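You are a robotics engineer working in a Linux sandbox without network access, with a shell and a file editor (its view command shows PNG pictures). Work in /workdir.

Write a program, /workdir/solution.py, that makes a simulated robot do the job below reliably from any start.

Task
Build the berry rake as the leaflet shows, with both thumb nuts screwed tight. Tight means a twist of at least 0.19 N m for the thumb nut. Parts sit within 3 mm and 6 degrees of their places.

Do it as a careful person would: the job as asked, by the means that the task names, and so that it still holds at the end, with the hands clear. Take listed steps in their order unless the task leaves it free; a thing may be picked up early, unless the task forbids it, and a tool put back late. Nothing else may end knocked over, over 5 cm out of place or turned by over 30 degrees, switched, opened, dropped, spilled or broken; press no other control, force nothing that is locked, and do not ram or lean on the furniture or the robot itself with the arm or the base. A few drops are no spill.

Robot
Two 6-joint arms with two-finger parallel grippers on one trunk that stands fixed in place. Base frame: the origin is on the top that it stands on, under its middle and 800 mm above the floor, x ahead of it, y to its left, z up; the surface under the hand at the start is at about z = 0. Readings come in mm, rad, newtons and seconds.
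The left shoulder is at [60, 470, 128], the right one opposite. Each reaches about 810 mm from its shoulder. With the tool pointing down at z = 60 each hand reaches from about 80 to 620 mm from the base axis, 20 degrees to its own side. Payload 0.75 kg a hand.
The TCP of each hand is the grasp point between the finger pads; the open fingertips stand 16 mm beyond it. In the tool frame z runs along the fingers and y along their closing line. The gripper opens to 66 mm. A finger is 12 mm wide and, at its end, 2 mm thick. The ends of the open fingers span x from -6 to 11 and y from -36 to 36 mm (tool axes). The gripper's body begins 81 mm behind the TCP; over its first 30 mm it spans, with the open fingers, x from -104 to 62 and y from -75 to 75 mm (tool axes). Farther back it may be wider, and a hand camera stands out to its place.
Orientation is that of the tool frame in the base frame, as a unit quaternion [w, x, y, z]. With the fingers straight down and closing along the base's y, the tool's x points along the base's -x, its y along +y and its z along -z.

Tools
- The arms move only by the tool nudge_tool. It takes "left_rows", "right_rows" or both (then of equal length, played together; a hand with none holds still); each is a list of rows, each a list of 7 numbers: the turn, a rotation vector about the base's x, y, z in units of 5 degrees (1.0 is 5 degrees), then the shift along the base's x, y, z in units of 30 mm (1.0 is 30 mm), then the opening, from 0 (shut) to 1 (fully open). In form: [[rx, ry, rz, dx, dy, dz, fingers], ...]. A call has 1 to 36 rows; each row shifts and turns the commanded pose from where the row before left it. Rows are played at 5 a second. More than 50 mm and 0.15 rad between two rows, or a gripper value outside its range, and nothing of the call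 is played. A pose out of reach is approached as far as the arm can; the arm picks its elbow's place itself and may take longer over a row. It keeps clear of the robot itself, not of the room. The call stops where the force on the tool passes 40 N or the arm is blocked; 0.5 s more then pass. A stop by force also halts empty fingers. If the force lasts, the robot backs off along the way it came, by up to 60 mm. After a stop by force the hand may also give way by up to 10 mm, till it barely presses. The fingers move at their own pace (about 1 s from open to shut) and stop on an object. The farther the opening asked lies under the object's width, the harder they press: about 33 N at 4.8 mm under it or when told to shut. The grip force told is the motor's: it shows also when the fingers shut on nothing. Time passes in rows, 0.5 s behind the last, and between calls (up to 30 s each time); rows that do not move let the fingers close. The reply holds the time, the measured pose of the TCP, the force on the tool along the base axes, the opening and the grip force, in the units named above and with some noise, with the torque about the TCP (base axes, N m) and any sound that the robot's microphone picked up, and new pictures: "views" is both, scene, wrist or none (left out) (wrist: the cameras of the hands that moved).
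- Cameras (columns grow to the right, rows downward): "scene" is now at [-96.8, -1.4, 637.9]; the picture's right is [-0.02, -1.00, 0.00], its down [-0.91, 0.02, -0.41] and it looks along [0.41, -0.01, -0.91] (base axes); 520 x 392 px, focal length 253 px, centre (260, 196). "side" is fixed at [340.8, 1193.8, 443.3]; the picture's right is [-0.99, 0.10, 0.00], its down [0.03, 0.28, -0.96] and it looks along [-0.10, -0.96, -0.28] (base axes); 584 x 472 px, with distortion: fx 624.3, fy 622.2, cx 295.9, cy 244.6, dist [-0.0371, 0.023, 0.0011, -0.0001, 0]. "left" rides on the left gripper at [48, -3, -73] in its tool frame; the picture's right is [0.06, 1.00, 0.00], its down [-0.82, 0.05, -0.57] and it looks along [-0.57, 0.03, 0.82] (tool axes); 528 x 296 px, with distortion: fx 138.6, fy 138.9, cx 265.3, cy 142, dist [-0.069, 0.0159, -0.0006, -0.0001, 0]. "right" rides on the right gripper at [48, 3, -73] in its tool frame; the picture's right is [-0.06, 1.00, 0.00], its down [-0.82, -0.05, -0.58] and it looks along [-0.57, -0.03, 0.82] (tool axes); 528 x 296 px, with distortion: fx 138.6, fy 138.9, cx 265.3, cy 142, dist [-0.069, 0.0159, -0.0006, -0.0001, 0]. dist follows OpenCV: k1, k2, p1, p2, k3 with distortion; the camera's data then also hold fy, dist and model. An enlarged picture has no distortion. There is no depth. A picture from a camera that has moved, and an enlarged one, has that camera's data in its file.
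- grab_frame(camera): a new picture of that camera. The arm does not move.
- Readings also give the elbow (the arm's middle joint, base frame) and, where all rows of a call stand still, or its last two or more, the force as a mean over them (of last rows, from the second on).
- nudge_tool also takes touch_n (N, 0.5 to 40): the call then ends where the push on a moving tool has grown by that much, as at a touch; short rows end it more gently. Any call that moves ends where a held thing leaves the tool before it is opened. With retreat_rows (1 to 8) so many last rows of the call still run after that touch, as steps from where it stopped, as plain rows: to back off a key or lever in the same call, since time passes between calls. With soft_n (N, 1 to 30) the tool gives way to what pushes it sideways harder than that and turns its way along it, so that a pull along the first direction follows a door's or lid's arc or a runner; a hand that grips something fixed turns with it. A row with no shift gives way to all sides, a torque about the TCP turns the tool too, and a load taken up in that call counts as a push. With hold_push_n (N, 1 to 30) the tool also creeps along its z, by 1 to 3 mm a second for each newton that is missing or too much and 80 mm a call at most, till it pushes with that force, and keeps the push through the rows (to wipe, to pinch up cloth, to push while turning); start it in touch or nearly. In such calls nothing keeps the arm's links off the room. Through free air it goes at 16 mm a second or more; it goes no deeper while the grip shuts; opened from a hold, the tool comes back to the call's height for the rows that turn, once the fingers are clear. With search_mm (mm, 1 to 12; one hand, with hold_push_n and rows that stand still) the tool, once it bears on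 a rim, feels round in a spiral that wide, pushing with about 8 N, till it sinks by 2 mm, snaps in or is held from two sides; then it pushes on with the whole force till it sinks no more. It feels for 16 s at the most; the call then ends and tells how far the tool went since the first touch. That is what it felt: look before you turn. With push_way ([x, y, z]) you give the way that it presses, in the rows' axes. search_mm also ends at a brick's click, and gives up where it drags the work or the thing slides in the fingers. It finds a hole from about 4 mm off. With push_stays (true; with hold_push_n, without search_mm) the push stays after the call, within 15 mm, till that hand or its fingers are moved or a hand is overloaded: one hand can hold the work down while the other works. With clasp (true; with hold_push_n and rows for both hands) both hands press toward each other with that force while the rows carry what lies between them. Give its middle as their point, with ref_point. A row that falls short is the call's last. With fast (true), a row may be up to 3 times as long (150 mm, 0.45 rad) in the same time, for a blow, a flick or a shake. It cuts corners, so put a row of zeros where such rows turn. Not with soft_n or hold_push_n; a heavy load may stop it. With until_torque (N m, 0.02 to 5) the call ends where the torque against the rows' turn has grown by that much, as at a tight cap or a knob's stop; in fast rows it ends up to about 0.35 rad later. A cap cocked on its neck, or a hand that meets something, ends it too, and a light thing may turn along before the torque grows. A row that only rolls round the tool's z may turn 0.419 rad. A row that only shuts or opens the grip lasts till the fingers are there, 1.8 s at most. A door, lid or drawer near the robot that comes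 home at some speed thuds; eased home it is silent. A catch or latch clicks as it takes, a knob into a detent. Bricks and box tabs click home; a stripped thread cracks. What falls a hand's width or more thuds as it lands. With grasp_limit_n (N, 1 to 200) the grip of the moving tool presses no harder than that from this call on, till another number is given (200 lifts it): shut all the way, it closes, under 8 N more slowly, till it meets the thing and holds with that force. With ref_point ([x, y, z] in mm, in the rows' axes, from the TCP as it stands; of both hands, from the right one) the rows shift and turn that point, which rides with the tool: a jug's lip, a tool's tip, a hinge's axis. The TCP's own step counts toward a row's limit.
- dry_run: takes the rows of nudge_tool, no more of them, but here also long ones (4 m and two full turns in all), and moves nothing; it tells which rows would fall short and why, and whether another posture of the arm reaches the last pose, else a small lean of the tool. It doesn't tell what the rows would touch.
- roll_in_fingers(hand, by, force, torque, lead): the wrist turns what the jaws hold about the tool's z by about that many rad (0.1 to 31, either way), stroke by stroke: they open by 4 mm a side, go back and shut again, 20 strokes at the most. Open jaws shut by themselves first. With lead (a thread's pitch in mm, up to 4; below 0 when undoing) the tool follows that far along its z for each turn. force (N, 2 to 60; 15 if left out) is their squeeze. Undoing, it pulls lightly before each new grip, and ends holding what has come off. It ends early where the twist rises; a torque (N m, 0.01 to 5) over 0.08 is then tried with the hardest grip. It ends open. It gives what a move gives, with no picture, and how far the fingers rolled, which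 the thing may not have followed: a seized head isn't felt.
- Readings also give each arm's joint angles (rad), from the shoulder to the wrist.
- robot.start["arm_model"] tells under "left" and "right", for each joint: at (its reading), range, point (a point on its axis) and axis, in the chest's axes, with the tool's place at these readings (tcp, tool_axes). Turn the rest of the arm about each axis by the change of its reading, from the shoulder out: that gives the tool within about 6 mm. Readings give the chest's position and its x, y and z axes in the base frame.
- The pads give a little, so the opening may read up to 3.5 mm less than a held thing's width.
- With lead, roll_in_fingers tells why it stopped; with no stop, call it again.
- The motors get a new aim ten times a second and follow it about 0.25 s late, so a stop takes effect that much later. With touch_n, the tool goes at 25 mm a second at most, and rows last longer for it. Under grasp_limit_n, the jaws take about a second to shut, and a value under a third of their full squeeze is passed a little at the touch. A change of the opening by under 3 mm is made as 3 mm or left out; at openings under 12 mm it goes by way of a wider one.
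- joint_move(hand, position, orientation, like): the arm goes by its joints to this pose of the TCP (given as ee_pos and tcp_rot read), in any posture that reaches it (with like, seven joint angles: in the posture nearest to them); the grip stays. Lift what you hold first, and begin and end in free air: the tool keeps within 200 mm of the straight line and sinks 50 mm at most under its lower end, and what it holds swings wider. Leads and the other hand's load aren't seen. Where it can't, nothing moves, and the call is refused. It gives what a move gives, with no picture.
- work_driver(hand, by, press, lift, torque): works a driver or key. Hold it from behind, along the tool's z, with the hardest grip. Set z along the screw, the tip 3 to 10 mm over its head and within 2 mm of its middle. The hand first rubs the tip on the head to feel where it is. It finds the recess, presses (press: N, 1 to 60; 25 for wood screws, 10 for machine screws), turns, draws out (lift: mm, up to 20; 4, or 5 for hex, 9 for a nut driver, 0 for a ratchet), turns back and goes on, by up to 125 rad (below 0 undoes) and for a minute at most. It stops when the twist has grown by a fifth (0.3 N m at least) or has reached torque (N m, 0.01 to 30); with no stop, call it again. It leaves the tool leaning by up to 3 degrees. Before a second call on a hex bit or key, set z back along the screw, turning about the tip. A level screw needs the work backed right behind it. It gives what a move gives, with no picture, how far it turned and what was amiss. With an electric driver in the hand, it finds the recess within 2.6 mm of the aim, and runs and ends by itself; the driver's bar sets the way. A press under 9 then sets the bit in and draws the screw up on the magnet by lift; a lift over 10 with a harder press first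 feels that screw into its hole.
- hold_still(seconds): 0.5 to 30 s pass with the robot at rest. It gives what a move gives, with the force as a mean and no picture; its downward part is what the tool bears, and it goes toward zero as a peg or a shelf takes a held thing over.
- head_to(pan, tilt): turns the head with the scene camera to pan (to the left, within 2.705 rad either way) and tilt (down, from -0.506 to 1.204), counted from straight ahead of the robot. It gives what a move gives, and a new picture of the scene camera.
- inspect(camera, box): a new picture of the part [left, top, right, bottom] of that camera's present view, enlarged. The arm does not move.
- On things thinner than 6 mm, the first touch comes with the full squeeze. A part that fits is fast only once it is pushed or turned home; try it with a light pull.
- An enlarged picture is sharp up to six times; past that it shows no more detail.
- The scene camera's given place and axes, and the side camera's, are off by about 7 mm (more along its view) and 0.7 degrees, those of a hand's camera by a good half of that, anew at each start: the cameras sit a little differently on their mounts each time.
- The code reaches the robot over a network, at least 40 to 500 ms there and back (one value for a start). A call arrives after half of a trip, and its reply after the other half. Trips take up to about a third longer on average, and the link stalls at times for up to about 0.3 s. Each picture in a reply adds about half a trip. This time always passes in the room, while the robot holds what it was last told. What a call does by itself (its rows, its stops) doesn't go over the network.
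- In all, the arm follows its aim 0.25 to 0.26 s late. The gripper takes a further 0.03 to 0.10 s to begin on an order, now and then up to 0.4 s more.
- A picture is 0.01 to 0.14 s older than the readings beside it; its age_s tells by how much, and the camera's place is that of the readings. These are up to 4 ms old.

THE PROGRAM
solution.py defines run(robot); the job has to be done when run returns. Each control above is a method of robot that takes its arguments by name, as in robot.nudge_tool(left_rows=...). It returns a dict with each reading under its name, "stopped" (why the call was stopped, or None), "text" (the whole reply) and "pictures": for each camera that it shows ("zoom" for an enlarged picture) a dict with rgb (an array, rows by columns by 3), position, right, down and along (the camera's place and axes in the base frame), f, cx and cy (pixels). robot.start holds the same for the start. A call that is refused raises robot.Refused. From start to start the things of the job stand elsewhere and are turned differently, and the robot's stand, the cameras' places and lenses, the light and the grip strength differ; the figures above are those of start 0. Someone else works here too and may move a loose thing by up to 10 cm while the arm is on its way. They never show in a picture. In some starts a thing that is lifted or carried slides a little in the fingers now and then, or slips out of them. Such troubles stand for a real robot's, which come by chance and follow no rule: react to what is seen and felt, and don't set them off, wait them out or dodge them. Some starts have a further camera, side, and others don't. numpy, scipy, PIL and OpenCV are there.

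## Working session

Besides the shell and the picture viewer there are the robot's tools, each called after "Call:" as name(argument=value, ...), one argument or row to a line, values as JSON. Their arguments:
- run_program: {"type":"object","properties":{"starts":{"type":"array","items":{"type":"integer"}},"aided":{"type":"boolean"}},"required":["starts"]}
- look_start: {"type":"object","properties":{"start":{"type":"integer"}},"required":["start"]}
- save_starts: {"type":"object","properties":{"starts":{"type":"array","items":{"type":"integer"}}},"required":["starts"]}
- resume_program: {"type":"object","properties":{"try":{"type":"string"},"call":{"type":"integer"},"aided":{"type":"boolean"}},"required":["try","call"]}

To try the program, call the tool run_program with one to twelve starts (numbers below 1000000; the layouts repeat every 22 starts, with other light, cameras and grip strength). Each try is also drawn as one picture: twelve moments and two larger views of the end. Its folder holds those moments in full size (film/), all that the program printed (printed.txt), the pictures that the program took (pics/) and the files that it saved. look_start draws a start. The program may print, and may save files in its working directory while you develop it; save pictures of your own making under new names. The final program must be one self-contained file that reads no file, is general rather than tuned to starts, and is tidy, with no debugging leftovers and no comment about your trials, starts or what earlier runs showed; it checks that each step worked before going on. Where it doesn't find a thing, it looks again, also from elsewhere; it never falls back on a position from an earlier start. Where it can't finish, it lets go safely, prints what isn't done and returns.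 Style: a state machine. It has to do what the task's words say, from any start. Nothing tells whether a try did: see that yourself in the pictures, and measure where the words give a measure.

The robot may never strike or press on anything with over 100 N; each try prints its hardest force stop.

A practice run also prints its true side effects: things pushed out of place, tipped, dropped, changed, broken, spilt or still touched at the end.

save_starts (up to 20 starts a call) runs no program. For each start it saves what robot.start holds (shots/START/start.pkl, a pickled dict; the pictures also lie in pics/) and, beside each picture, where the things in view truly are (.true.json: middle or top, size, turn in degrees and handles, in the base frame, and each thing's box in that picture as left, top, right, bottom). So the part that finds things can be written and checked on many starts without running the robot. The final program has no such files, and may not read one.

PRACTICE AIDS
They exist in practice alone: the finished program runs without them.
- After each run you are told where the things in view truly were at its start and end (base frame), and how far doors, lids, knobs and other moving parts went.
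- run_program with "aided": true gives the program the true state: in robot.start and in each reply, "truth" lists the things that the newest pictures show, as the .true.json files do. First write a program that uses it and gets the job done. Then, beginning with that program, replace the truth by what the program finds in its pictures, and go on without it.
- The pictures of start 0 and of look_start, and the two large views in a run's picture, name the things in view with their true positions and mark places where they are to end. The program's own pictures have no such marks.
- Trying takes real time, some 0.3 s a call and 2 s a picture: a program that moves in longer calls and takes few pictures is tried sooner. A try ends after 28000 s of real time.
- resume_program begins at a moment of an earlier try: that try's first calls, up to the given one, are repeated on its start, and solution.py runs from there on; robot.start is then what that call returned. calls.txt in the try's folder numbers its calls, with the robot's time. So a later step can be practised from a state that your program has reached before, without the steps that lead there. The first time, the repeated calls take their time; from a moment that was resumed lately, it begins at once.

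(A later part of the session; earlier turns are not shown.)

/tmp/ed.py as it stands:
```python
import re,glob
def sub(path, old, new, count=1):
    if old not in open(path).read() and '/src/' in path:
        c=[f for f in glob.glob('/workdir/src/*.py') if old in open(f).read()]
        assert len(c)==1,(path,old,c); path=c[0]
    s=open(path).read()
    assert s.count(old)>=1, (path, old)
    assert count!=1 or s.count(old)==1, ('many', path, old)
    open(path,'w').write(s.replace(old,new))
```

```bash
cd /workdir && cat src/80_job.py
```

```text
# ---------------------------------------------------------------- the job

Step = namedtuple('Step', 'name parts seat')
SIDES, NUTS = ('near side', 'far side'), ('first nut', 'second nut')
STEPS = (Step('comb', ('comb',), COMB_SEAT),
         Step('right side', SIDES, SIDE_SEATS['right']), Step('left side', SIDES, SIDE_SEATS['left']),
         Step('gate', ('gate',), GATE_SEAT), Step('top board', ('top',), TOP_SEAT), Step('handle', ('handle',), HANDLE_SEAT),
         Step('right nut', NUTS, NUT_SEATS['right']), Step('left nut', NUTS, NUT_SEATS['left']))


class State(Enum):
    SURVEY = auto()
    CALIBRATE = auto()
    CHOOSE = auto()
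    LOCATE = auto()
    SCOUT = auto()
    PLAN = auto()
    PICK = auto()
    HAND_OVER = auto()
    SET_DOWN = auto()
    FIT = auto()
    VERIFY = auto()
    SCREW = auto()
    RETIGHTEN = auto()
    RECOVER = auto()
    REGRIP = auto()
    GIVE_UP = auto()
    FINISH = auto()
    END = auto()


class Job:
    """The state machine; each state is the method of its name and returns the next state."""
    PATIENCE = 8
    # Places to look down from, in the board's frame: x, y and the tool's yaw.
    LOOKOUTS = {'right': ((-110, -20, 0), (30, -130, 90), (30, 130, -90), (-110, -260, 0), (40, -260, 0), (110, 0, 180)),
                'left': ((-110, 180, 0), (40, 200, 0), (-110, 400, 0), (40, 400, 0))}

    def __init__(self, robot):
        self.link, self.world = Link(robot), World()
        self.head = Head(self.link, self.world)
        self.hands = {name: Hand(Arm(self.link, name), self.world) for name in ('right', 'left')}
        self.number = self.transfer = None
        self.setbacks, self.failed, self.scouted = 0, [], False

    def run(self, state=State.SURVEY):
        while state is not State.END:
            try:
                state = getattr(self, state.name.lower())()
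            except (Setback, self.link.robot.Refused) as trouble:
                print('%s: %s' % (state.name.lower(), trouble))
                self.setbacks += 1
                if state in (State.PICK, State.HAND_OVER, State.SET_DOWN, State.FIT, State.VERIFY):
                    self.failed.append(self.transfer)
                state = State.RECOVER if self.setbacks <= self.PATIENCE else State.GIVE_UP

    # ---- what is known

    @property
    def step(self):
        return STEPS[self.number]

    @property
    def hand(self):
        return self.hands[self.transfer.arm.name]

    def planner(self):
        return Planner(self.world, [hand.arm for hand in self.hands.values()], self.failed)

    def fitted(self, step):
        """The part that sits at this step's seat, if any."""
        for name in step.parts:
            part = self.world.parts[name]
            if part.seat is not None and np.allclose(part.seat[:3, 3], step.seat[:3, 3], atol=1):
                return part
        return None

    def done(self, step):
        part = self.fitted(step)
        return part is not None and (part.screwed or part.shape is not NUT)

    def candidates(self):
        """The parts that may serve for the present step."""
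        taken = [self.fitted(step) for step in STEPS[:self.number]]
        return [self.world.parts[name] for name in self.step.parts if self.world.parts[name] not in taken]

    def park(self, but=None):
        for hand in self.hands.values():
            if hand is not but:
                hand.park()

    def onward(self):
        """The state that takes the held part on."""
        if self.transfer.goal is None:
            return State.HAND_OVER
        return State.SET_DOWN if self.transfer.seat is None else State.FIT

    def beside(self, other, action):
        """Does something with one hand while the other one counts as standing in the room."""
        self.world.other_hand = gripper_shapes(other.arm.tool, other.arm.opening)
        try:
            action()
        finally:
            self.world.other_hand = []

    def hand_at(self, nut):
        """Brings the nearest hand that reaches a nut on its stud over it."""
        able = [hand for hand in self.hands.values() if hand.nut_grip(nut.seat, THREAD_LENGTH) is not None]
        if not able:
            raise Setback('no hand reaches the %s' % nut.name)
        hand = min(able, key=lambda hand: np.linalg.norm(hand.arm.tool[:3, 3] - nut.middle()))
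        self.park(but=hand)
        hand.go_over_nut(nut)
        return hand

    def add_leads(self, plan):
        """A part that fell right over the place that it came from or was going to may be lying there."""
        part = plan.part
        if len(part.leads) == 1:
            places = [plan.start] + ([] if plan.seat is None else [self.world.body @ shifted(plan.seat, z=part.kind.proud)])
            part.leads[:0] = [T for T in places if np.linalg.norm(T[:2, 3] - part.leads[0][:2, 3]) < 15]

    def is_home(self, part, seat):
        """Looks whether the part sits at this seat, and notes it if it does."""
        off = self.hand.check_seated(part, shifted(seat, z=part.kind.proud))
        distance = np.linalg.norm(off[3:])
        turn, most = (tilt_of(part.T), 8) if part.shape is NUT else (np.degrees(np.linalg.norm(off[:3])), 4)
        print('the %s sits %.1f mm and %.1f degrees off its place' % (part.name, distance, turn))
        if distance < 2.5 and turn < most:
            part.seat = seat
        return part.seat is not None

    def fell_into_seat(self):
        """Whether the part that is about to be picked up already sits where it is to go."""
        part, seat = self.transfer.part, self.transfer.seat
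        if seat is None or part.seat is not None:
            return False
        lying = inv(self.world.body) @ part.T
        seat = min(alike(part, seat), key=lambda like: np.linalg.norm(turn_vector(lying @ inv(like))))
        off = twist_between(shifted(seat, z=part.kind.proud), lying, apply(seat, part.shape.middle))
        return np.linalg.norm(off[3:]) < 5 and np.linalg.norm(off[:3]) < 0.3 and self.is_home(part, seat)

    # ---- the states

    def survey(self):
        self.park()
        self.head.find_board()
        for name in ('comb',) + NUTS:
            self.world.parts[name].T = self.head.search(self.world.parts[name])
        return State.CALIBRATE

    def calibrate(self):
        for hand in reversed(self.hands.values()):
            if not hand.calibrated:
                hand.calibrate()
                hand.park()
        return State.CHOOSE

    def choose(self):
        number = next((n for n, step in enumerate(STEPS) if not self.done(step)), len(STEPS))
        if number != self.number:
            self.number, self.setbacks, self.failed = number, 0, []
        if number == len(STEPS):
            return State.RETIGHTEN
        return State.LOCATE if self.fitted(self.step) is None else State.SCREW

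    def locate(self):
        """Makes sure of where the parts for this step lie, and of the loose ones that could be in their way."""
        self.park()
        self.scouted = False
        wanted = self.candidates()
        loose = [self.world.parts[name] for name in NUTS if self.number < 3]
        missing = []
        for part in wanted + loose:
            if part.seat is None and (part.T is None or self.head.confirm(part, part.T, spread(2, 2, 2, 2)) is None):
                part.T = None
                missing.append(part)
        for part in missing:
            part.T = self.head.search(part)
        return State.SCOUT if all(part.T is None for part in wanted) or self.setbacks in (3, 5, 7) else State.PLAN

    def scout(self):
        """Looks for the parts with a hand's camera: where the head saw them, and then all over the board."""
        self.scouted = True
        for part in self.candidates():
            if part.seat is None:
                part.T = next((T for T in self.sightings(part) if T is not None), part.T)
        if all(part.T is None for part in self.candidates()):
            raise Setback('no %s is to be seen' % self.step.name)
        return State.PLAN

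    def sightings(self, part):
        """What each hand in turn sees of the part."""
        rounds = [(self.hands[name], [(*apply(self.world.board, (x, y, 0))[:2], yaw) for x, y, yaw in places])
                  for name, places in self.LOOKOUTS.items()]
        if part.T is not None:
            x, y, _ = part.middle()
            hand = self.hands['left' if y > 0 else 'right']
            rounds.insert(0, (hand, [(x, y, yaw * -hand.arm.side) for yaw in (0, 90, -60)]))
        for hand, places in rounds:
            self.park(but=hand)
            yield hand.scout(part, places)

    def plan(self):
        world, planner = self.world, self.planner()
        wanted = [part for part in self.candidates() if part.T is not None]
        blocking = [part for part in world.parts.values() if self.number < 3
                    and part.loose() and part.shape is NUT and world.in_the_way(part, part.T)]
        self.transfer = blocking and planner.aside(blocking[0]) or planner.step(wanted, self.step.seat)
        if self.transfer is not None:
            return State.PICK
        if self.scouted:
            raise Setback('no grip serves for the %s' % self.step.name)
        return State.SCOUT

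    def pick(self):
        self.park(but=self.hand)
        if not self.hand.approach(self.transfer):
            return State.PLAN
        if self.fell_into_seat():
            return State.CHOOSE
        self.hand.pick(self.transfer)
        return self.onward()

    def hand_over(self):
        """Rights a part that had fallen over by passing it to the other hand."""
        giver, part = self.hand, self.transfer.part
        plan = self.planner().take_over(part, giver.arm, giver.present_pinch(), self.step.seat)
        if plan is None:
            return State.REGRIP
        taker = spare = self.hands[plan.arm.name]
        giver.hold_up(plan.start)
        try:
            self.beside(giver, lambda: taker.take_over(part, plan.pinch))
            self.transfer, spare = plan, giver
        finally:
            self.beside(self.hand, spare.back_away)
            part.T = None
        taker.check_hold()
        taker.sight_held()
        return self.onward()

    def set_down(self):
        self.hand.set_down(self.transfer.goal)
        return State.CHOOSE

    def fit(self):
        (self.hand.slot_in if self.transfer.part.shape is SIDE else self.hand.fit_on)(self.transfer.seat)
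        self.hand.let_go()
        return State.VERIFY

    def verify(self):
        part, seat = self.transfer.part, self.transfer.seat
        if not self.is_home(part, levelled(seat, seat[2, 3])):
            raise Setback('the %s is not home' % part.name)
        return State.CHOOSE

    def screw(self):
        nut = self.fitted(self.step)
        hand = self.hand_at(nut)
        hand.run_down(nut)
        nut.tight = hand.tighten(nut, 2)
        hand.let_go()
        off = hand.check_seated(nut, nut.seat)
        print('the %s is %s, %.1f mm over its place' % (self.step.name, 'tight' if nut.tight else 'down', off[5]))
        if off[5] > 2.0:
            raise Setback('the %s has stuck short of the handle' % self.step.name)
        if not nut.tight and not self.setbacks:
            raise Setback('the fingers slip on the %s' % self.step.name)
        nut.screwed = True
        return State.CHOOSE

    def retighten(self):
        """Tries the first nut again, now that the second one presses on the handle too."""
        nut = self.fitted(STEPS[-2])
        hand = self.hand_at(nut)
        nut.tight = hand.tighten(nut, 1)
        hand.let_go()
        return State.FINISH

    def recover(self):
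        """Gets the hands clear, finds the rake again and goes on with what is still held."""
        if self.number is None:
            return State.SURVEY
        for hand in self.hands.values():
            if not hand.parked():
                hand.draw_back()
        self.park()
        self.head.find_rake()
        if self.transfer is None:
            return State.CHOOSE
        if self.hand.arm.held is None:
            self.add_leads(self.transfer)
            return State.CHOOSE
        hand, goal, again = self.hand, self.transfer.goal, sum(plan is self.transfer for plan in self.failed) % 2
        if hand.sight_held(needed=False) and again and not hand.askew() and (goal is None or hand.can_set(goal, 20)):
            return self.onward()
        return State.REGRIP

    def regrip(self):
        """Puts down a part that lies badly in the fingers; one that can't stand by itself is set right on the board."""
        hand = self.hand
        stands = hand.arm.held.shape not in (SIDE, GATE) or tilt_of(hand.pinch.lie) > 1
        place = self.planner().way_down(hand.arm, hand.present_pinch() if stands else hand.pinch)
        if place is None:
            raise Setback('no place serves to put the %s down' % hand.arm.held.name)
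        if stands:
            hand.set_down(place)
            return State.CHOOSE
        hand.square_up(place)
        return State.FIT

    def give_up(self):
        """Lays down what is held and gets the hands clear, as far as that can be done."""
        for hand in self.hands.values():
            for action in (hand.draw_back, lambda: self.lay_down(hand), hand.park):
                try:
                    if hand.calibrated and (hand.arm.held is not None or not hand.parked()):
                        action()
                except (Setback, self.link.robot.Refused) as trouble:
                    print('give_up: %s' % trouble)
        print('not done: ' + (', '.join(step.name for step in STEPS if not self.done(step)) or 'the last check'))
        return State.END

    def lay_down(self, hand):
        if hand.arm.held is not None:
            place = self.planner().way_down(hand.arm, hand.present_pinch())
            if place is not None:
                hand.travel(hand.above(place @ inv(hand.arm.in_hand), 25, 12))
            hand.sink(hand.lowest(hand.arm.tool) + BOARD_TOP, 4.0)
            hand.ease()
            hand.let_go()

    def finish(self):
        self.park()
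        unsure = [step.name for step in STEPS[-2:] if not self.fitted(step).tight]
        print('not done: the full torque on the ' + ' and the '.join(unsure) if unsure else 'the rake is built and both nuts are tight')
        return State.END


def run(robot):
    Job(robot).run()
```

```bash
cd /workdir && cat dev/hooks.py dev/drop.py dev/x.py dev/off.py dev/resc.py build.sh tools/sm.sh tools/lg.sh; ls /tmp/ed.py; ls runs/033_start74 runs/033_start74/* | head -60
```

```text
# ======== DEV HOOKS
import pickle, sys, time, os
from PIL import Image
_LAST = [0]; _LOG = open('log.txt', 'w'); _N = [0, 0]; _JOB = [None]; _TRUTH = {}
def log(*a):
    j = _JOB[0]
    print('[%d %.0f]' % (_N[0], j.link.readings['clock'] if j else 0), *a, file=_LOG, flush=True)
np.set_printoptions(suppress=True, linewidth=200, precision=2)
def tw(t): return np.r_[np.degrees(t[:3]), t[3:]].round(2)
_print = print
def print(*a, **k):
    if 'file' in k: return _print(*a, **k)
    log('PRINT', *a)
    if not str(a[0]).startswith('the ') or LOUD: _print('[%d]' % _N[0], *a)
LOUD = False
_call = Link.call
def call(self, tool, **k):
    _N[0] += 1
    r = _call(self, tool, **k)
    t = r.get('truth')
    if t:
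        _TRUTH['now'] = t if isinstance(t, list) else t['things']
    if r.get('stopped'): log('STOPPED', tool, r['stopped'])
    if tool not in ('nudge_tool', 'inspect', 'head_to', 'grab_frame') or 'ound' in r['text']: log('TEXT', tool, {a: b for a, b in k.items() if 'rows' not in a}, ' / '.join(l for l in r['text'].split('\n') if not l.startswith(('left_', 'right_', 'chest', 'head', 'clock')))[:400])
    return r
Link.call = call
def _overlay(view, group, T, occ, name):
    im = (255 * (view.rgb / 255) ** 0.7).astype(np.uint8); s = 1.5
    im = cv2.resize(im, None, fx=s, fy=s, interpolation=cv2.INTER_CUBIC)
    o = Outline(view, group, T, occ, 900)
    for u, v in o.at(T)[1] if len(o.P) else ():
        cv2.circle(im, (int(((u + .5) * s - .5) * 16), int(((v + .5) * s - .5) * 16)), 12, (0, 255, 0), -1, cv2.LINE_AA, 4)
    Image.fromarray(im).save(name, quality=88)
_search = Fitter.search
def _fsearch(self, *a, **k):
    f = _search(self, *a, **k); who = sys._getframe(1).f_code.co_name
    if who == 'fitted':
        who = sys._getframe(2).f_code.co_name
        if a[0] in (200, 150, 400):
            if f.match > _LAST[0] + 0.02: log('  wide', who, '%.2f' % f.match, tw(twist_between(self.guess, f.T, self.pivot)))
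            return f
    _LAST[0] = f.match; _N[1] += 1
    name = 'f%03d_%s.jpg' % (_N[1], who)
    log('  fit', name, 'match %.2f n %d' % (f.match, f.count), tw(twist_between(self.guess, f.T, self.pivot)))
    _overlay(self.views[0], self.group, f.T, self.occluders, name)
    return f
Fitter.search = _fsearch
_identify = identify
def identify(view, part, point, world, fingers=()):
    f = _identify(view, part, point, world, fingers); _N[1] += 1; name = 'f%03d_identify.jpg' % _N[1]
    if f.T is not None:
        log('  identify', name, part.name, 'match %.2f n %d' % (f.match, f.count), apply(f.T, part.shape.middle), 'yaw %.0f tilt %.0f' % (yaw_of(f.T), tilt_of(f.T)))
        _overlay(view, [(part.shape, np.eye(4))], f.T, [], name)
    return f
_settle = Arm.settle
def settle(self, goal, within, points=((TIP_X, 0, TIP_Z),), *a, **k):
    n = _N[0]; r = _settle(self, goal, within, points, *a, **k)
    if not r or _N[0] - n > 3 or min(within) < 0.8: log('  settle', r, _N[0] - n, (apply(self.tool, points) - apply(goal, points)).round(1).tolist())
    return r
_drive = Arm.drive; _DR = open('drives.pkl', 'wb')
def drive(self, path, chosen=None, *a, **k):
    q0, aim0, s0 = self.q, self.aim, self.slack; r = _drive(self, path, chosen, *a, **k)
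    pickle.dump(dict(arm=self.name, n=_N[0], who=sys._getframe(2).f_code.co_name, q0=q0, q1=self.q, want=path[-1], rows=len(path), chosen=chosen, s0=s0, aim0=aim0, aim1=self.aim, play=self._play(), F=self.force), _DR); _DR.flush()
    return r
Arm.drive = drive
Arm.settle = settle
_move = Arm.move
def move(self, goal, *a, **k):
    before = self.tool; r = _move(self, goal, *a, **k)
    if sys._getframe(1).f_code.co_name in ('sink', 'slot_in', 'let_down'):
        log('    ', sys._getframe(1).f_code.co_name, '%.1f>%.1f' % (before[2, 3] - goal[2, 3], before[2, 3] - self.tool[2, 3]), tw(twist_between(goal, self.tool))[3:5].round(1), 'F', self.force.round(0))
    return r
Arm.move = move
_grip = Arm.grip
def grip(self, o, **k):
    r = _grip(self, o, **k)
    if sys._getframe(1).f_code.co_name == 'stroke': return r
    log('  grip %.1f -> %.1f force %.0f' % (o, r, self.link.readings[self.name + '_gripper_force'])); return r
Arm.grip = grip
_roll = Arm.roll
def roll(self, angle, *a, **k):
    q = self.q[5]; r = _roll(self, angle, *a, **k)
    if k.get('until_torque', 0) > 0.15 or r: log('  roll %.0f went %.0f' % (angle, np.degrees(self.q[5] - q)), k, 'M', self.link.readings[self.name + '_moment'][2], 'F', self.force, 'open', self.opening, 'z %.1f' % self.tool[2, 3], bool(r))
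    return r
Arm.roll = roll
def _nuts():
    t = _TRUTH.get('now', []); b = [x for x in t if x['name'] == 'rake body']
    return b and [int(wrap(x['yaw'] - b[0]['yaw'])) for x in sorted(t, key=lambda x: x['centre'][1]) if x['name'] == 'thumb nut' and x['centre'][2] > 90]
_cs = Hand.check_seated
def check_seated(self, part, seat):
    r = _cs(self, part, seat)
    if sys._getframe(1).f_code.co_name != 'sight_nut': log('  off', part.name, tw(np.kron(np.eye(2), self.world.body[:3, :3].T) @ r), _nuts())
    return r
Hand.check_seated = check_seated
_sh = Hand.sight_held
def sight_held(self, *a, **k):
    before = self.arm.in_hand; r = _sh(self, *a, **k); t = tw(twist_between(before, self.arm.in_hand, np.array([TIP_X, 0, TIP_Z - 4])))
    if sys._getframe(1).f_code.co_name in ('fit_on', 'slot_in'): log('  heights', self.heights_over(sys._getframe(1).f_locals['seat']).round(1))
    if np.abs(t[:3]).max() > 4 or np.abs(t[3:]).max() > 2.5: log('PRINT slid', self.arm.held.name, t.round(0))
    return r
Hand.sight_held = sight_held
_ci = Hand.sight_nut
def sight_nut(self, nut):
    T = self.arm.tool; h = _ci(self, nut); log('  nut in tool', apply(inv(T), nut.middle()).round(1), 'h %.1f' % h[0], 'yaw %.0f' % (yaw_of(inv(self.world.body) @ nut.T) % 30), _nuts(), [a % 30 for a in _nuts() or []]); return h
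Hand.sight_nut = sight_nut
_rl = Arm.relax
def relax(self, bias):
    T = self.tool; b = self.bias(); _rl(self, bias); who = sys._getframe(1).f_code.co_name
    log('  relax', who, 'push', (self.chain(self.q)[1][3:] @ (b - bias)).round(1), 'moved', (self.tool - T)[:3, 3].round(1), 'F', self.force.round(0))
Arm.relax = relax
_mb = World.move_body
def move_body(self, T):
    _mb(self, T); log('  body', T[:3, 3].round(1), 'yaw %.1f tilt %.1f' % (yaw_of(T), tilt_of(T)))
World.move_body = move_body
def _dump(job, name):
    w = job.world
    d = dict(n=_N[0], state=name, number=job.number, board=w.board, body=w.body, corr=job.head.correction, whole=job.head.whole,
             parts={k: (p.T, p.seat, p.screwed) for k, p in w.parts.items()}, start={k: v for k, v in job.link.robot.start.items() if k != 'truth'}, hands={})
    d['whole'] = None if d['whole'] is None else dict(vars(d['whole']))
    d['start']['pictures'] = {k: v for k, v in d['start']['pictures'].items() if k in ('left', 'right')}
    for k, h in job.hands.items():
        a = h.arm
        d['hands'][k] = dict(error=a.error, covariance=a.covariance, slack=a.slack, order=a.order, aim=a.aim, in_hand=a.in_hand, held=a.held and a.held.name, pinch=h.pinch and tuple(h.pinch), q=a.q)
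    t = job.transfer
    d['transfer'] = t and (t.cost, t.part.name, t.arm.name, tuple(t.pinch), t.start, t.goal, t.seat)
    pickle.dump(d, open('state_%d.pkl' % _N[0], 'wb'))
def restore(robot, path):
    d = pickle.load(open(path, 'rb')); now = robot.start
    class R:
        start = d['start']; Refused = robot.Refused
        def __getattr__(s, n): return getattr(robot, n)
    job = Job(R()); _JOB[0] = job; w = job.world; _N[0] = d['n']
    job.link.readings = now if 'left_ee_pos' in now else job.link.call('hold_still', seconds=0.5)
    job.number, w.board, w.body, job.head.correction = d['number'], d['board'], d['body'], d['corr']
    job.head.whole = View.__new__(View); vars(job.head.whole).update(d['whole'])
    for k, v in d['parts'].items(): w.parts[k].T, w.parts[k].seat, w.parts[k].screwed = v; w.parts[k].tight = v[2]
    for k, v in d['hands'].items():
        h = job.hands[k]; a = h.arm
        a.error, a.covariance, a.slack, a.order, a.aim, a.in_hand = (v[x] for x in ('error', 'covariance', 'slack', 'order', 'aim', 'in_hand'))
        h.calibrated = True; a.held = v['held'] and w.parts[v['held']]; h.pinch = v['pinch'] and Pinch(*v['pinch']); a.read()
    t = d['transfer']
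    job.transfer = t and Transfer(t[0], w.parts[t[1]], job.hands[t[2]].arm, Pinch(*t[3]), *t[4:])
    return job, State[d['state'].upper()]
for _s in State:
    if _s is not State.END:
        def _wrap(name, f):
            def g(self):
                _JOB[0] = self
                t = self.transfer
                log('==', name.upper(), '' if name not in ('pick',) else '%s %s cost %.1f lean %.0f yaw %.0f ->' % (t.part.name, t.arm.name, t.cost, np.degrees(np.arccos(-t.pinch.tool[2, 2])), yaw_of(t.start @ t.pinch.tool @ pose(ry=180))) + str(t.goal if t.goal is None else t.goal[:3, 3]) + ' tilt %.0f' % tilt_of(t.start))
                if name in ('locate', 'pick', 'fit', 'screw', 'recover', 'set_down', 'verify', 'finish', 'retighten', 'regrip', 'hand_over'): _dump(self, name)
                return f(self)
            return g
        setattr(Job, _s.name.lower(), _wrap(_s.name.lower(), getattr(Job, _s.name.lower())))
_owu = other_way_up
def other_way_up(*a):
    r = _owu(*a); log('  other way up %.2f' % r); return r
_mp = Planner.take_over
def _take_over(self, part, giver, held, seat):
    r = _mp(self, part, giver, held, seat)
    if sys._getframe(1).f_code.co_name == 'hand_over': log('  take over', r and (r.arm.name, round(r.cost, 1), r.start[:3, 3].round(0), apply(r.pinch.tool, (TIP_X, 0, TIP_Z)).round(0), r.pinch.tool[:3, 2].round(2), giver.solve(r.start @ held.tool), r.arm.solve(r.start @ r.pinch.tool), r.seat is not None))
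    return r
Planner.take_over = _take_over


# ======== DEV: deliberate drops, stop early
STOP_AT = 6; DROPS = {}; RESUME = None
_choose = Job.choose
def choose(self):
    s = _choose(self)
    if self.number >= STOP_AT: self.park(); _print('reached step', self.number); return State.END
    return s
Job.choose = choose
_onward = Job.onward
def onward(self):
    part, arm = self.transfer.part, self.hand.arm
    if DROPS.get(part.name) and self.transfer.goal is not None:
        DROPS[part.name] -= 1
        up = RNG.uniform(5, 55); a = RNG.uniform(0, 6.28); d = RNG.uniform(2, 12); tilt = RNG.normal(size=3) * (8, 8, 5)
        self.hand.rise(up, 15.0)
        goal = within_reach(arm, twisted(arm.tool, np.r_[np.radians(tilt), d * np.cos(a), d * np.sin(a), 0], arm.tool[:3, 3]))
        if goal is not None: arm.move(goal, 15.0)
        log('PRINT DROP', part.name, 'h %.0f' % self.hand.lowest(arm.tool), tilt.round(0))
        arm.grip(arm.opening + 22); arm.send([], rest=4); arm.grip(0)
        self.hand.check_hold()
    return _onward(self)
Job.onward = onward
def run(robot):
    global RNG
    RNG = np.random.default_rng(int(abs(robot.start.get('left_ee_pos', [1])[0]) * 10))
    if RESUME:
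        job, state = restore(robot, RESUME)
        return job.run(state)
    Job(robot).run()
DROPS = {k: 1 for k in ('comb', 'near side', 'far side', 'gate', 'top', 'handle')}
import glob,os,pickle,time
for f in sorted(glob.glob('/workdir/src/*.py')): exec(open(f).read())
os.makedirs('/tmp/off',exist_ok=True); os.chdir('/tmp/off')
exec(open('/workdir/dev/hooks.py').read())
print=_print
def offline(path):
    class R: start=pickle.load(open(path,'rb'))['start']; Refused=Exception
    job,st=restore(R,path)
    for k,h in job.hands.items(): h.arm.q=pickle.load(open(path,'rb'))['hands'][k].get('q',h.arm.solve(h.rest)); h.arm.tool=h.arm.true_tool(h.arm.q)
    return job
import json
exec(open('/workdir/dev/dv.py').read().split('\n',3)[3])
def zooms(run):
    d=glob.glob('/workdir/runs/'+run)[0]
    calls=[l.split() for l in open(d+'/calls.txt')]
    ins=[int(c[0]) for c in calls if c[3]=='inspect']
    zs=sorted(glob.glob(d+'/pics/*_zoom.png'),key=lambda f:int(f.split('/')[-1].split('_')[0]))
    return dict(zip(ins,zs))
def handview(arm,path):
    p=load(path); T=camera_pose(p)@inv(arm.given_mount)
    q=arm.solve(T); q=arm.q if q is None else q
    for _ in range(10):
        C,J,_=arm.chain(q); q=q+np.linalg.lstsq(J,twist_between(C,T),rcond=None)[0]
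    arm.q=q; arm.tool=arm.true_tool(q)
    return View(p,arm.tool@arm.mount())
exec(open('/workdir/dev/off.py').read())
import re,sys
rng=np.random.default_rng(int(sys.argv[1]) if len(sys.argv)>1 else 0)
for run in ('031_start80','031_start74','031_start76'):
    L=open(f'/workdir/runs/{run}/log.txt').read()
    for name,lie,near in (('comb',COMB_OVER,(-60,170)),('comb',pose(ry=90),(-60,170)),('near side',pose(rx=90),(-25,240)),('near side',pose(rx=-90),(-25,240)),('gate',pose(ry=84),(-40,-210)),('handle',pose(rx=138),(-20,-290))):
        n=int(re.search(r'\[(\d+) \d+\] == PICK '+name,L).group(1))
        job=offline(f'/workdir/runs/{run}/state_{n}.pkl'); w=job.world; part=w.parts[name]
        for k in ('first nut','second nut'): w.parts[k].T=None
        yaw=rng.uniform(0,360) if name!='near side' else -90+rng.normal()*10
        part.T=resting(part.shape,pose(rz=yaw)@lie,apply(w.board,(*near,0)),BOARD_TOP)
        t=time.time(); pl=job.planner(); p=pl.step([part],job.step.seat); t=time.time()-t
        s='%s %s yaw %.0f room %.0f t %.1f: '%(run[4:],name,yaw,w.room(apply(part.T,part.shape.cloud),part),t)
        if p is None: print(s,None); continue
        s+='%s cost %.1f '%(p.arm.name,p.cost)
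        if p.goal is None:
            r=pl.take_over(part,p.arm,p.pinch,job.step.seat)
            s+='angle %.0f air %s q %s %s seat %s'%(np.degrees(np.arccos(p.pinch.tool[:3,2]@r.pinch.tool[:3,2])),r.start[:3,3].round(0),p.arm.solve(r.start@p.pinch.tool)[3:].round(1),r.arm.solve(r.start@r.pinch.tool)[3:].round(1),r.seat is not None)
        print(s,flush=True)
#!/bin/bash
# usage: build.sh [extra dev files]
cd /workdir; cat src/*.py "$@" > solution.py; python3 -c "import ast;ast.parse(open('solution.py').read())"
#!/bin/bash
# sm.sh run : one summary per start
for d in /workdir/runs/$1*; do echo "## $(basename $d) $(tail -1 $d/calls.txt | cut -d' ' -f1-3) $(grep -o 'force [1-9][0-9]' $d/log.txt | head -1)"
grep "== PICK\|PRINT\|== FINISH" $d/log.txt | sed 's/^\[\([0-9]*\) [0-9]*\] /\1 /; s/== PICK \(.*\) \(right\|left\) cost \([0-9.]*\) lean \([0-9]*\).*/\1:\2\/\3\/\4/; s/^[0-9]* PRINT the .* sits \(.*\) mm and \(.*\) degrees.*/(\1,\2)/; s/PRINT the \(.*\) nut is \(tight\|down\), \(.*\) mm.*/\2\3/; s/PRINT /!!/; s/:right/:R/; s/:left/:L/; s/\/0.0\/0$//; s/first //; s/second //' | tr '\n' ' '; echo; done
#!/bin/bash
# lg.sh run [from-pattern] : compact log
sed -n "/${2:-.}/,\$p" /workdir/runs/$1*/log.txt | grep -v "confirm\|CHOOSE\|LOCATE\|== PLAN" | sed 's/match /m/; s/\.jpg//; s/  */ /g; s/\[ /[/g; s/^\[\([0-9]*\) [0-9]*\]/\1/; s/ fit f/ f/; s/sight_//' | cut -c1-${W:-130}
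/tmp/ed.py
runs/033_start74/calls.txt
runs/033_start74/drives.pkl
runs/033_start74/f001_find_board.jpg
runs/033_start74/f002_find_board.jpg
runs/033_start74/f003_identify.jpg
runs/033_start74/f004_identify.jpg
runs/033_start74/f005_identify.jpg
runs/033_start74/f006_sight_fingers.jpg
runs/033_start74/f007_calibrate.jpg
runs/033_start74/f008_calibrate.jpg
runs/033_start74/f009_calibrate.jpg
runs/033_start74/f010_calibrate.jpg
runs/033_start74/f011_calibrate.jpg
runs/033_start74/f012_calibrate.jpg
runs/033_start74/f013_sight_fingers.jpg
runs/033_start74/f014_calibrate.jpg
runs/033_start74/f015_calibrate.jpg
runs/033_start74/f016_calibrate.jpg
runs/033_start74/f017_calibrate.jpg
runs/033_start74/f018_calibrate.jpg
runs/033_start74/f019_calibrate.jpg
runs/033_start74/f020_calibrate.jpg
runs/033_start74/f021_confirm.jpg
runs/033_start74/f022_confirm.jpg
runs/033_start74/f023_confirm.jpg
runs/033_start74/f024_sight_part.jpg
runs/033_start74/f025_match.jpg
runs/033_start74/f026_match.jpg
runs/033_start74/f027_sight_part.jpg
runs/033_start74/f028_sight_part.jpg
runs/033_start74/f029_sight_held.jpg
runs/033_start74/f030_near.jpg
runs/033_start74/f031_confirm.jpg
runs/033_start74/f032_confirm.jpg
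runs/033_start74/f033_sight_part.jpg
runs/033_start74/f034_match.jpg
runs/033_start74/f035_match.jpg
runs/033_start74/f036_sight_part.jpg
runs/033_start74/f037_match.jpg
runs/033_start74/f038_match.jpg
runs/033_start74/f039_sight_part.jpg
runs/033_start74/f040_sight_part.jpg
runs/033_start74/f041_sight_held.jpg
runs/033_start74/f042_sight_held.jpg
runs/033_start74/f043_sight_rake.jpg
runs/033_start74/f044_sight_held.jpg
runs/033_start74/f045_sight_rake.jpg
runs/033_start74/f046_sight_held.jpg
runs/033_start74/f047_sight_held.jpg
runs/033_start74/f048_sight_rake.jpg
runs/033_start74/f049_sight_held.jpg
runs/033_start74/f050_sight_rake.jpg
runs/033_start74/f051_sight_held.jpg
runs/033_start74/f052_sight_rake.jpg
runs/033_start74/f053_sight_part.jpg
runs/033_start74/f054_confirm.jpg
runs/033_start74/f055_confirm.jpg
runs/033_start74/f056_confirm.jpg
runs/033_start74/f057_confirm.jpg
runs/033_start74/f058_sight_part.jpg
```

```bash
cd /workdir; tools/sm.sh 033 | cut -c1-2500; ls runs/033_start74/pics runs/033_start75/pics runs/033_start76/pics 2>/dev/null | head
```

```text
## 033_start74 585 968.7 s force 28
77 comb:R/0.2/0 91 !!DROP comb h 56 [ 6. -4.  6.] 94 !!pick: the comb has left the fingers 103 comb:R/0.2/0 (1.4,0.8) 192 near side:R/3.9/15 211 !!DROP near side h 52 [-1. 18.  4.] 214 !!pick: the near side has left the fingers 225 near side:R/15.1/30 (0.2,0.3) 291 far side:L/5.8/90 321 !!slid far side [ 0.  2.  0.  3.  0. -5.] 322 !!DROP far side h 125 [12.  8.  3.] 325 !!hand_over: the far side has left the fingers 336 far side:L/6.6/90 374 !!slid far side [ 0.  3.  0.  4.  1. -6.] 379 !!slid far side [-0. -3. -1. -4. -1.  7.] (1.0,0.5) 425 gate:R/0.7/0 438 !!DROP gate h 75 [-0. -7. -5.] 441 !!pick: the gate has left the fingers 457 gate:R/14.6/50 470 !!fit: the right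 arm was stopped: stopped in row 5 (right hand): the held thing left the tool; the commanded pose is now the measured one 485 !!plan: no grip serves for the gate 501 !!plan: no grip serves for the gate 518 !!plan: no grip serves for the gate 535 !!plan: no grip serves for the gate 551 !!plan: no grip serves for the gate 567 !!plan: no grip serves for the gate 582 !!plan: no grip serves for the gate 585 !!not done: gate, top board, handle, right nut, left nut 
## 033_start75 1035 1383.8 s force 29
74 comb:R/2.8/15 100 !!DROP comb h 60 [-15.  -1.   1.] 103 !!pick: the comb has left the fingers 112 comb:R/2.0/0 (0.7,0.4) 163 near side:R/2.1/0 176 !!DROP near side h 40 [3. 0. 2.] 179 !!pick: the near side has left the fingers 189 near side:R/5.9/15 212 !!slid near side [ 1.  1.  0. -4.  0.  7.] 350 !!fit: the near side does not go in 356 !!slid near side [-0.  5. -0.  1. -0.  1.] 377 !!slid near side [  0. -16.  -0.  -2.   0.   2.] 415 !!slid near side [-0.  5. -0. -0.  0. -1.] 446 !!fit: the near side does not go in 471 !!slid near side [  0. -12.   0.  -0.   0.   0.] 592 !!slid near side [-0.  5. -0. -0.  0. -1.] 596 !!fit: the near side does not go in 623 !!slid near side [ -0. -11.  -0.  -1.   0.   1.] (0.5,0.6) 695 far side:L/11.7/90 728 !!DROP far side h 113 [10. -7. 10.] 731 !!hand_over: the far side has left the fingers 742 far side:L/6.7/90 (1.3,0.4) 828 gate:R 841 !!DROP gate h 71 [ -0. -28.  -3.] 844 !!pick: the gate has left the fingers 860 !!plan: no grip serves for the gate 885 gate:R/20.2/84 888 !!plan: no grip serves for the gate 922 gate:R/15.0/50 932 !!pick: the fingers shut to 0.0 mm on the gate 949 !!plan: no grip serves for the gate 966 !!plan: no grip serves for the gate 995 gate:R/17.5/84 998 !!pick: the gate is not where it was 1015 !!plan: no grip serves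 for the gate 1032 !!plan: no grip serves for the gate 1035 !!not done: gate, top board, handle, right nut, left nut 
## 033_start76 448 606.5 s force 33
76 comb:R/0.1/0 95 !!pick: the right arm was stopped: stopped in row 5 (right hand): the held thing left the tool; the commanded pose is now the measured one 104 comb:R/0.3/0 (0.6,0.6) 154 near side:R/0.2/0 166 !!DROP near side h 48 [ 4.  1. -2.] 169 !!pick: the near side has left the fingers 179 near side:R/0.8/0 (0.9,0.3) 229 far side:R/1.2/0 250 !!DROP far side h 52 [-4. -7.  2.] 253 !!pick: the far side has left the fingers 264 far side:L/11.0/90 (1.5,0.2) 335 gate:R 347 !!DROP gate h 64 [-7. -6. -6.] 350 !!pick: the gate has left the fingers 365 !!plan: no grip serves for the gate 376 !!plan: no grip serves for the gate 386 !!plan: no grip serves for the gate 396 gate:R/21.0/84 399 !!plan: no grip serves for the gate 410 !!plan: no grip serves for the gate 421 !!plan: no grip serves for the gate 432 !!plan: no grip serves for the gate 442 gate:R/21.4/84 445 !!plan: no grip serves for the gate 448 !!not done: gate, top board, handle, right nut, left nut 
## 033_start78 546 674.2 s force 33
74 comb:R/0.2/0 90 !!DROP comb h 51 [-2. 12.  5.] 93 !!pick: the comb has left the fingers 102 comb:R/1.3/0 (1.1,0.7) 151 near side:R/0.2/0 166 !!DROP near side h 36 [ 5. -1.  2.] 169 !!pick: the near side has left the fingers 179 near side:R/0.7/0 (0.9,0.4) 238 far side:R/1.7/0 251 !!DROP far side h 51 [ 3. -3. -5.] 254 !!pick: the far side has left the fingers 265 far side:L/8.8/90 (0.9,0.1) 339 gate:R 351 !!DROP gate h 59 [-5. -3.  1.] 354 !!pick: the gate has left the fingers 362 gate:R (1.2,0.2) 403 top:R/3.8/0 416 !!DROP top h 67 [10.  5.  1.] 419 !!pick: the top has left the fingers 426 top:R/6.9/0 (0.6,0.4) 475 handle:R 489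 !!DROP handle h 63 [ 2. -2. -7.] 492 !!pick: the handle has left the fingers 499 handle:R/1.5/15 (0.6,0.2) 
## 033_start80 922 1219.9 s force 33
80 comb:R/4.1/15 110 !!DROP comb h 50 [-3. -0.  5.] 113 !!pick: the comb has left the fingers 129 comb:R/6.0/30 (1.9,0.7) 198 near side:L 212 !!DROP near side h 30 [ 6. 12.  2.] 215 !!pick: the near side has left the fingers 225 near side:L 243 !!slid near side [ -0. -12.  -0.  -3.   0.   3.] 249 !!slid near side [ -0. -10.   0.   1.  -0.  -1.] 286 !!fit: the near side does not go in 292 !!slid near side [ 0.  9. -0.  1. -0.  1.] 308 !!slid near side [-0.  6.  0. -1.  0.  4.] (0.4,0.1) 471 near side:R/0.1/0 (0.5,0.2) 527 far side:L 539 !!DROP far side h 35 [-5. -4. -8.] 542 !!pick: the far side has left the fingers 592 far side:L/7.2/90 (0.5,0.3) 665 gate:R 680 !!DROP gate h 30 [ 7. 15. -1.] 683 !!pick: the gate has left the fingers 692 gate:R (1.0,0.4) 731 top:R/3.8/0 745 !!DROP top h 58 [  3. -10.   7.] 748 !!pick: the top has left the fingers 755 top:R/6.8/0 770 !!slid top [ 0.  0. -0.  0. -0.  3.] (0.8,0.5) 795 handle:R 807 !!DROP handle h 42 [  1. -12.  -2.] 810 !!pick: the handle has left the fingers 827 !!plan: no grip serves for the handle 840 !!plan: no grip serves for the handle 853 !!plan: no grip serves for the handle 866 !!plan: no grip serves for the handle 879 !!plan: no grip serves for the handle 892 !!plan: no grip serves for the handle 905 !!plan: no grip serves for the handle 918 !!plan: no grip serves for the handle 922 !!not done: handle, right nut, left nut 
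## 033_start81 742 1255.8 s force 33
76 comb:L/1.6/15 90 !!DROP comb h 65 [ 2. -4.  5.] 93 !!pick: the comb has left the fingers 102 comb:L/1.7/0 (1.2,0.6) 253 near side:L 268 !!DROP near side h 65 [ 6.  3. 15.] 271 !!pick: the near side has left the fingers 284 near side:L/4.2/0 (0.8,0.1) 344 near side:R/0.4/0 (0.5,0.4) 399 far side:L/6.8/90 430 !!DROP far side h 123 [-14.  14. -18.] 433 !!hand_over: the far side has left the fingers 445 far side:R/8.3/90 (0.2,0.2) 515 gate:R 528 !!slid gate [-0.  1. -0.  0.  0.  5.] 530 !!DROP gate h 34 [-8.  7. 10.] 533 !!pick: the gate has left the fingers 541 gate:R/0.8/0 544 !!pick: the gate is not where it was 550 gate:R/1.0/0 553 !!pick: the gate is not where it was 565 gate:R/18.6/84 (0.7,1.9) 611 top:R/3.8/0 625 !!DROP top h 45 [5. 0. 8.] 628 !!pick: the top has left the fingers 636 top:R/5.4/0 (1.0,0.1) 681 handle:R 693 !!DROP handle h 42 [-0.  3. -4.] 696 !!pick: the handle has left the fingers 704 handle:R/0.4/0 720 !!slid handle [ 5. -0. -0. -0. -0.  1.] (2.5,2.1) 
```

```bash
cd /workdir && W=120 tools/lg.sh 033_start75 "DROP near side" | head -110
```

```text
176 PRINT DROP near side h 40 [3. 0. 2.]
177 grip 29.2 -> 29.3 force 0
179 grip 0.0 -> 0.0 force 21
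179 PRINT pick: the near side has left the fingers
179 == RECOVER 
183 f062_near m0.61 n 917 [-0.1 -0. -0.07 0.55 -0.24 -0.44]
183 body [332.4 -202.5 13. ] yaw -0.5 tilt 0.0
189 == PICK near side right cost 5.9 lean 15 yaw -90 ->[299.34 -267.72 23. ] tilt 1
192 f066_part m0.77 n 133 [0.45 0.78 0.06 -0.32 -0.25 -0.17]
196 settle True 4 [[-0.5, -1.6, 1.1]]
197 f067_part m0.73 n 141 [-0.02 -0.04 0. 0.18 -0.1 0.33]
204 settle True 5 [[-0.3, 0.8, 0.7]]
205 grip 0.0 -> 7.2 force 29
207 f068_held m0.70 n 140 [0.14 -0.11 -0.28 0.17 -0.36 0.42]
207 == FIT 
212 f069_held m0.59 n 234 [-0.26 -0.82 0.15 1.29 0.04 -4.17]
212 wide held 0.66 [-0.17 1.82 -0.03 1.21 0.05 -2.82]
212 f070_held m0.67 n 224 [-0.13 -0.03 -0.04 0.06 0.01 -0.14]
212 PRINT slid near side [1. 1. 0. -4. 0. 7.]
213 f071_rake m0.58 n 946 [-0.43 0.6 0.05 0.24 0.4 0.26]
213 body [332.3 -202.4 13. ] yaw -0.5 tilt 0.0
217 f072_held m0.68 n 225 [-0.07 0.1 -0.08 0.06 -0.03 0.05]
218 f073_rake m0.56 n 878 [-0.28 0.52 0.03 0.53 0.25 0.4 ]
218 body [332.4 -202.4 13.2] yaw -0.5 tilt 0.1
222 settle True 4 [[1.4, 0.1, 0.3], [1.4, -0.1, 0.6]]
223 sink 3.0>1.6 [0. 0.5] F [1. 1. 3.]
224 sink 3.0>2.8 [-0.6 -0.2] F [1. 0. 2.]
225 sink 2.2>2.1 [-0. 0.3] F [2. 1. 3.]
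226 relax ease push [0. 0. 0.] moved [-0.4 -0.5 -0.4] F [1. 0. -1.]
227 let_down -0.5>-0.1 [1. 0.6] F [6. 4. -1.]
228 let_down -0.4>-1.0 [0.3 -0.2] F [6. 4. 0.]
229 let_down 0.8>0.2 [-2.8 -0.3] F [-6. -3. -0.]
230 let_down 1.0>0.5 [0.7 -0.7] F [-6. -4. 3.]
231 let_down 1.0>0.5 [0.3 -0.3] F [-5. -4. 2.]
232 sink 3.0>0.3 [1.5 0.8] F [2. 0. 11.]
233 relax ease push [-0.4 -0.2 -3.9] moved [-0.1 -0.2 0. ] F [3. 1. 1.]
234 let_down -0.9>-0.3 [-0.8 -0.5] F [-3. -1. -3.]
235 sink 3.0>0.4 [1. 0.5] F [2. 0. 6.]
236 sink 3.0>0.1 [1.1 0.6] F [4. -0. 13.]
237 relax ease push [-1.7 -1.1 -4.7] moved [-0. -0. -0.1] F [-0. -1. 3.]
238 let_down -1.0>-0.3 [0.4 0. ] F [4. 1. -3.]
239 sink 3.0>0.2 [0.7 0.2] F [1. -0. 7.]
240 sink 3.0>0.3 [1.5 0.6] F [3. -1. 12.]
241 relax ease push [-1.9 -0.9 -4.7] moved [0. -0.1 -0. ] F [-1. -3. -1.]
242 let_down -0.9>-0.2 [-0.2 -0.3] F [-1. -1. -3.]
243 f074_held m0.71 n 129 [-0.01 2.99 0.02 0.37 -0.01 0.08]
243 heights [6.5 2.2]
246 f075_held m0.69 n 224 [-0.02 0.32 0.11 0.12 0.06 0.11]
247 f076_rake m0.59 n 781 [-0.32 0.68 -0.06 0.03 0.32 0.16]
247 body [332.2 -202.3 13. ] yaw -0.6 tilt 0.0
250 settle True 3 [[1.1, 0.3, -0.1], [1.1, 0.3, -0.2]]
251 sink 3.0>2.5 [0.9 0.4] F [2. 0. 2.]
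252 sink 3.0>2.8 [-0.2 0.5] F [1. 0. 2.]
253 sink 1.0>1.5 [-0.4 0. ] F [0. -0. 3.]
254 relax ease push [0. 0. 0.] moved [-1.2 -0.7 0.2] F [0. -1. -0.]
255 let_down -0.7>-0.3 [1. 0.3] F [7. 4. 0.]
256 let_down -0.3>-0.9 [-0.3 1. ] F [6. 2. -1.]
257 let_down 0.9>0.1 [-1.3 0.7] F [-5. -2. 0.]
258 let_down 1.1>0.3 [0.1 0.5] F [-5. -2. 3.]
259 let_down 1.4>0.7 [0.3 -0. ] F [-5. -2. 4.]
260 sink 3.0>-0.0 [0. 0.1] F [-2. -0. 13.]
261 relax ease push [0.4 -2.3 -5.1] moved [-0.2 -0.6 0. ] F [-1. -2. -2.]
262 let_down -1.0>-0.4 [0.6 0.1] F [7. 3. -1.]
263 sink 3.0>0.4 [0.4 0.4] F [0. -2. 7.]
264 sink 3.0>0.1 [0.5 0.8] F [3. 0. 14.]
265 relax ease push [-1. -0.8 -4.7] moved [-0.5 -0.2 0.1] F [0. -2. -0.]
266 let_down -1.0>0.1 [0.6 1.2] F [5. 2. -2.]
267 sink 3.0>-0.0 [0.1 -0.1] F [0. 0. 7.]
268 sink 3.0>0.1 [0.5 0.4] F [1. -2. 14.]
269 relax ease push [-1. 0.1 -5.3] moved [-0. -0.2 0.1] F [1. -0. -1.]
270 let_down -1.0>-1.7 [0.8 1.1] F [5. 4. -0.]
271 f077_held m0.71 n 131 [-0. 0.14 -0.25 -0.17 -0.03 0.32]
271 heights [8.1 8.2]
274 f078_held m0.68 n 221 [-0.09 0.13 0.01 0.08 -0.01 0.08]
275 f079_rake m0.48 n 925 [0.01 0.37 -0.13 0.51 0.56 -0.28]
275 f080_rake m0.49 n 925 [0. 0.38 0.01 0.28 0.01 -0.29]
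275 body [332.3 -201.9 12.9] yaw -0.7 tilt 0.1
286 settle True 11 [[2.0, 0.1, -0.0], [2.0, 0.1, -0.0]]
287 sink 3.0>3.2 [-1.1 -1.3] F [-2. -0. 1.]
288 sink 3.0>3.1 [0.5 -0.1] F [2. 1. 1.]
289 relax ease push [0. 0. 0.] moved [-0. 0. 0.] F [1. 0. -1.]
290 let_down -0.4>-1.3 [1.8 0.5] F [7. 5. -0.]
291 let_down 1.0>-0.2 [0.4 0.6] F [6. 3. 1.]
292 let_down 1.4>0.3 [-2.8 0.4] F [-5. -2. 3.]
293 let_down 1.5>0.2 [0.8 0.5] F [-6. -2. 5.]
294 let_down 1.8>0.5 [0.1 0.5] F [-5. -1. 6.]
295 sink 3.0>0.5 [2.1 -0.4] F [1. 0. 15.]
296 sink 3.0>0.2 [2.3 -0.9] F [2. -1. 19.]
297 relax ease push [-4.4 -1.4 -10.2] moved [-0. -0. 0.1] F [-0. -0. -2.]
298 let_down -0.9>-1.2 [0.1 -0.8] F [-4. -4. -1.]
299 sink 3.0>1.0 [1.6 0.6] F [-1. -3. 6.]
300 sink 3.0>0.1 [1.5 0.8] F [5. 1. 10.]
301 relax ease push [-2.8 -1.6 -4.5] moved [-0.1 -0.2 0. ] F [-1. -2. -2.]
302 let_down -0.9>-0.3 [-0.8 -0.2] F [-4. -3. -2.]
303 sink 3.0>0.5 [0.9 0.4] F [-0. -1. 8.]
304 sink 3.0>-0.0 [1.7 1.1] F [2. -1. 12.]
305 relax ease push [-2.3 -1.6 -5.1] moved [0.1 0.1 0. ] F [0. -1. 2.]
306 let_down -0.9>-1.2 [-0.7 0.3] F [-3. -2. -4.]
307 f081_held m0.70 n 124 [0.02 3.38 0.09 0.42 0.07 0.17]
307 heights [8.1 3.3]
310 f082_held m0.69 n 219 [-0.06 0.33 -0.03 -0.07 -0.07 0.3 ]
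311 f083_rake m0.54 n 961 [-0.21 0.44 0.52 0.54 1.62 0.13]
311 body [332.4 -200.5 13. ] yaw -0.2 tilt 0.0
325 settle True 14 [[0.6, -0.1, 0.2], [0.6, 0.1, 0.2]]
326 sink 3.0>1.4 [1.1 0.7] F [2. -0. 4.]
327 sink 3.0>3.5 [0.6 0.4] F [1. 1. 2.]
328 sink 1.7>1.0 [-0.3 -0.2] F [1. 0. 2.]
329 relax ease push [0. 0. 0.] moved [0.4 -0.1 -0. ] F [2. 0. 0.]
330 let_down 0.3>0.2 [1.1 0. ] F [7. 3. -1.]
331 let_down 0.1>-1.1 [0.7 0.2] F [8. 4. 1.]
```

```bash
cd /workdir && cat tools/mt.py; grep -n "heights\|PRINT" runs/033_start75/log.txt | sed -n 5,45p | cut -c1-110; python3 tools/mt.py 033_start75 2 1.0 68 70 74 77
```

```text
import sys,glob
from PIL import Image, ImageDraw
# mt.py run cols scale numbers...
run,cols,s=sys.argv[1],int(sys.argv[2]),float(sys.argv[3])
d=glob.glob(f'/workdir/runs/{run}*')[0]
fs=[glob.glob(f'{d}/f{int(n):03d}_*')[0] if n.isdigit() else glob.glob(f'{d}/{n}')[0] for n in sys.argv[4:]]
ims=[Image.open(f).convert('RGB') for f in fs]; ims=[i.resize((int(i.width*s),int(i.height*s)),Image.LANCZOS) for i in ims]
w=max(i.width for i in ims);h=max(i.height for i in ims)
W=Image.new('RGB',(w*cols,h*((len(ims)+cols-1)//cols)))
for k,(i,f) in enumerate(zip(ims,fs)):
    ImageDraw.Draw(i).text((3,3),f.split('/')[-1][:-4],fill=(255,0,255)); W.paste(i,(w*(k%cols),h*(k//cols)))
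W.save('/tmp/o.png')
111:[176 245] PRINT DROP near side h 40 [3. 0. 2.]
114:[179 251] PRINT pick: the near side has left the fingers
135:[212 296] PRINT slid near side [ 1.  1.  0. -4.  0.  7.]
163:[243 330]   heights [6.5 2.2]
189:[271 362]   heights [8.1 8.2]
216:[307 402]   heights [8.1 3.3]
242:[346 447]   heights [7.3 3.1]
247:[350 449] PRINT fit: the near side does not go in
254:[356 460] PRINT slid near side [-0.  5. -0.  1. -0.  1.]
276:[377 490] PRINT slid near side [  0. -16.  -0.  -2.   0.   2.]
307:[415 534]   heights [9.2 1.6]
308:[415 534] PRINT slid near side [-0.  5. -0. -0.  0. -1.]
333:[442 564]   heights [7.  2.3]
337:[446 567] PRINT fit: the near side does not go in
361:[471 604] PRINT slid near side [  0. -12.   0.  -0.   0.   0.]
391:[506 644]   heights [7.1 1.9]
418:[537 679]   heights [6.2 1.9]
441:[562 707]   heights [8.4 8.3]
470:[592 741]   heights [8.8 1.9]
471:[592 741] PRINT slid near side [-0.  5. -0. -0.  0. -1.]
475:[596 743] PRINT fit: the near side does not go in
501:[623 783] PRINT slid near side [ -0. -11.  -0.  -1.   0.   1.]
532:[658 824]   heights [6.7 4.1]
550:[677 845]   heights [0.7 0.5]
557:[681 849] PRINT the near side sits 0.5 mm and 0.6 degrees off its place
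581:[728 929] PRINT DROP far side h 113 [10. -7. 10.]
584:[731 935] PRINT hand_over: the far side has left the fingers
642:[820 1066]   heights [-0.8 -3. ]
649:[824 1070] PRINT the far side sits 1.3 mm and 0.4 degrees off its place
659:[841 1100] PRINT DROP gate h 71 [ -0. -28.  -3.]
662:[844 1104] PRINT pick: the gate has left the fingers
673:[860 1124] PRINT plan: no grip serves for the gate
688:[888 1172] PRINT plan: no grip serves for the gate
704:[932 1236] PRINT pick: the fingers shut to 0.0 mm on the gate
716:[949 1255] PRINT plan: no grip serves for the gate
727:[966 1278] PRINT plan: no grip serves for the gate
741:[998 1330] PRINT pick: the gate is not where it was
752:[1015 1349] PRINT plan: no grip serves for the gate
764:[1032 1373] PRINT plan: no grip serves for the gate
766:[1035 1384] PRINT not done: gate, top board, handle, right nut, left nut
```

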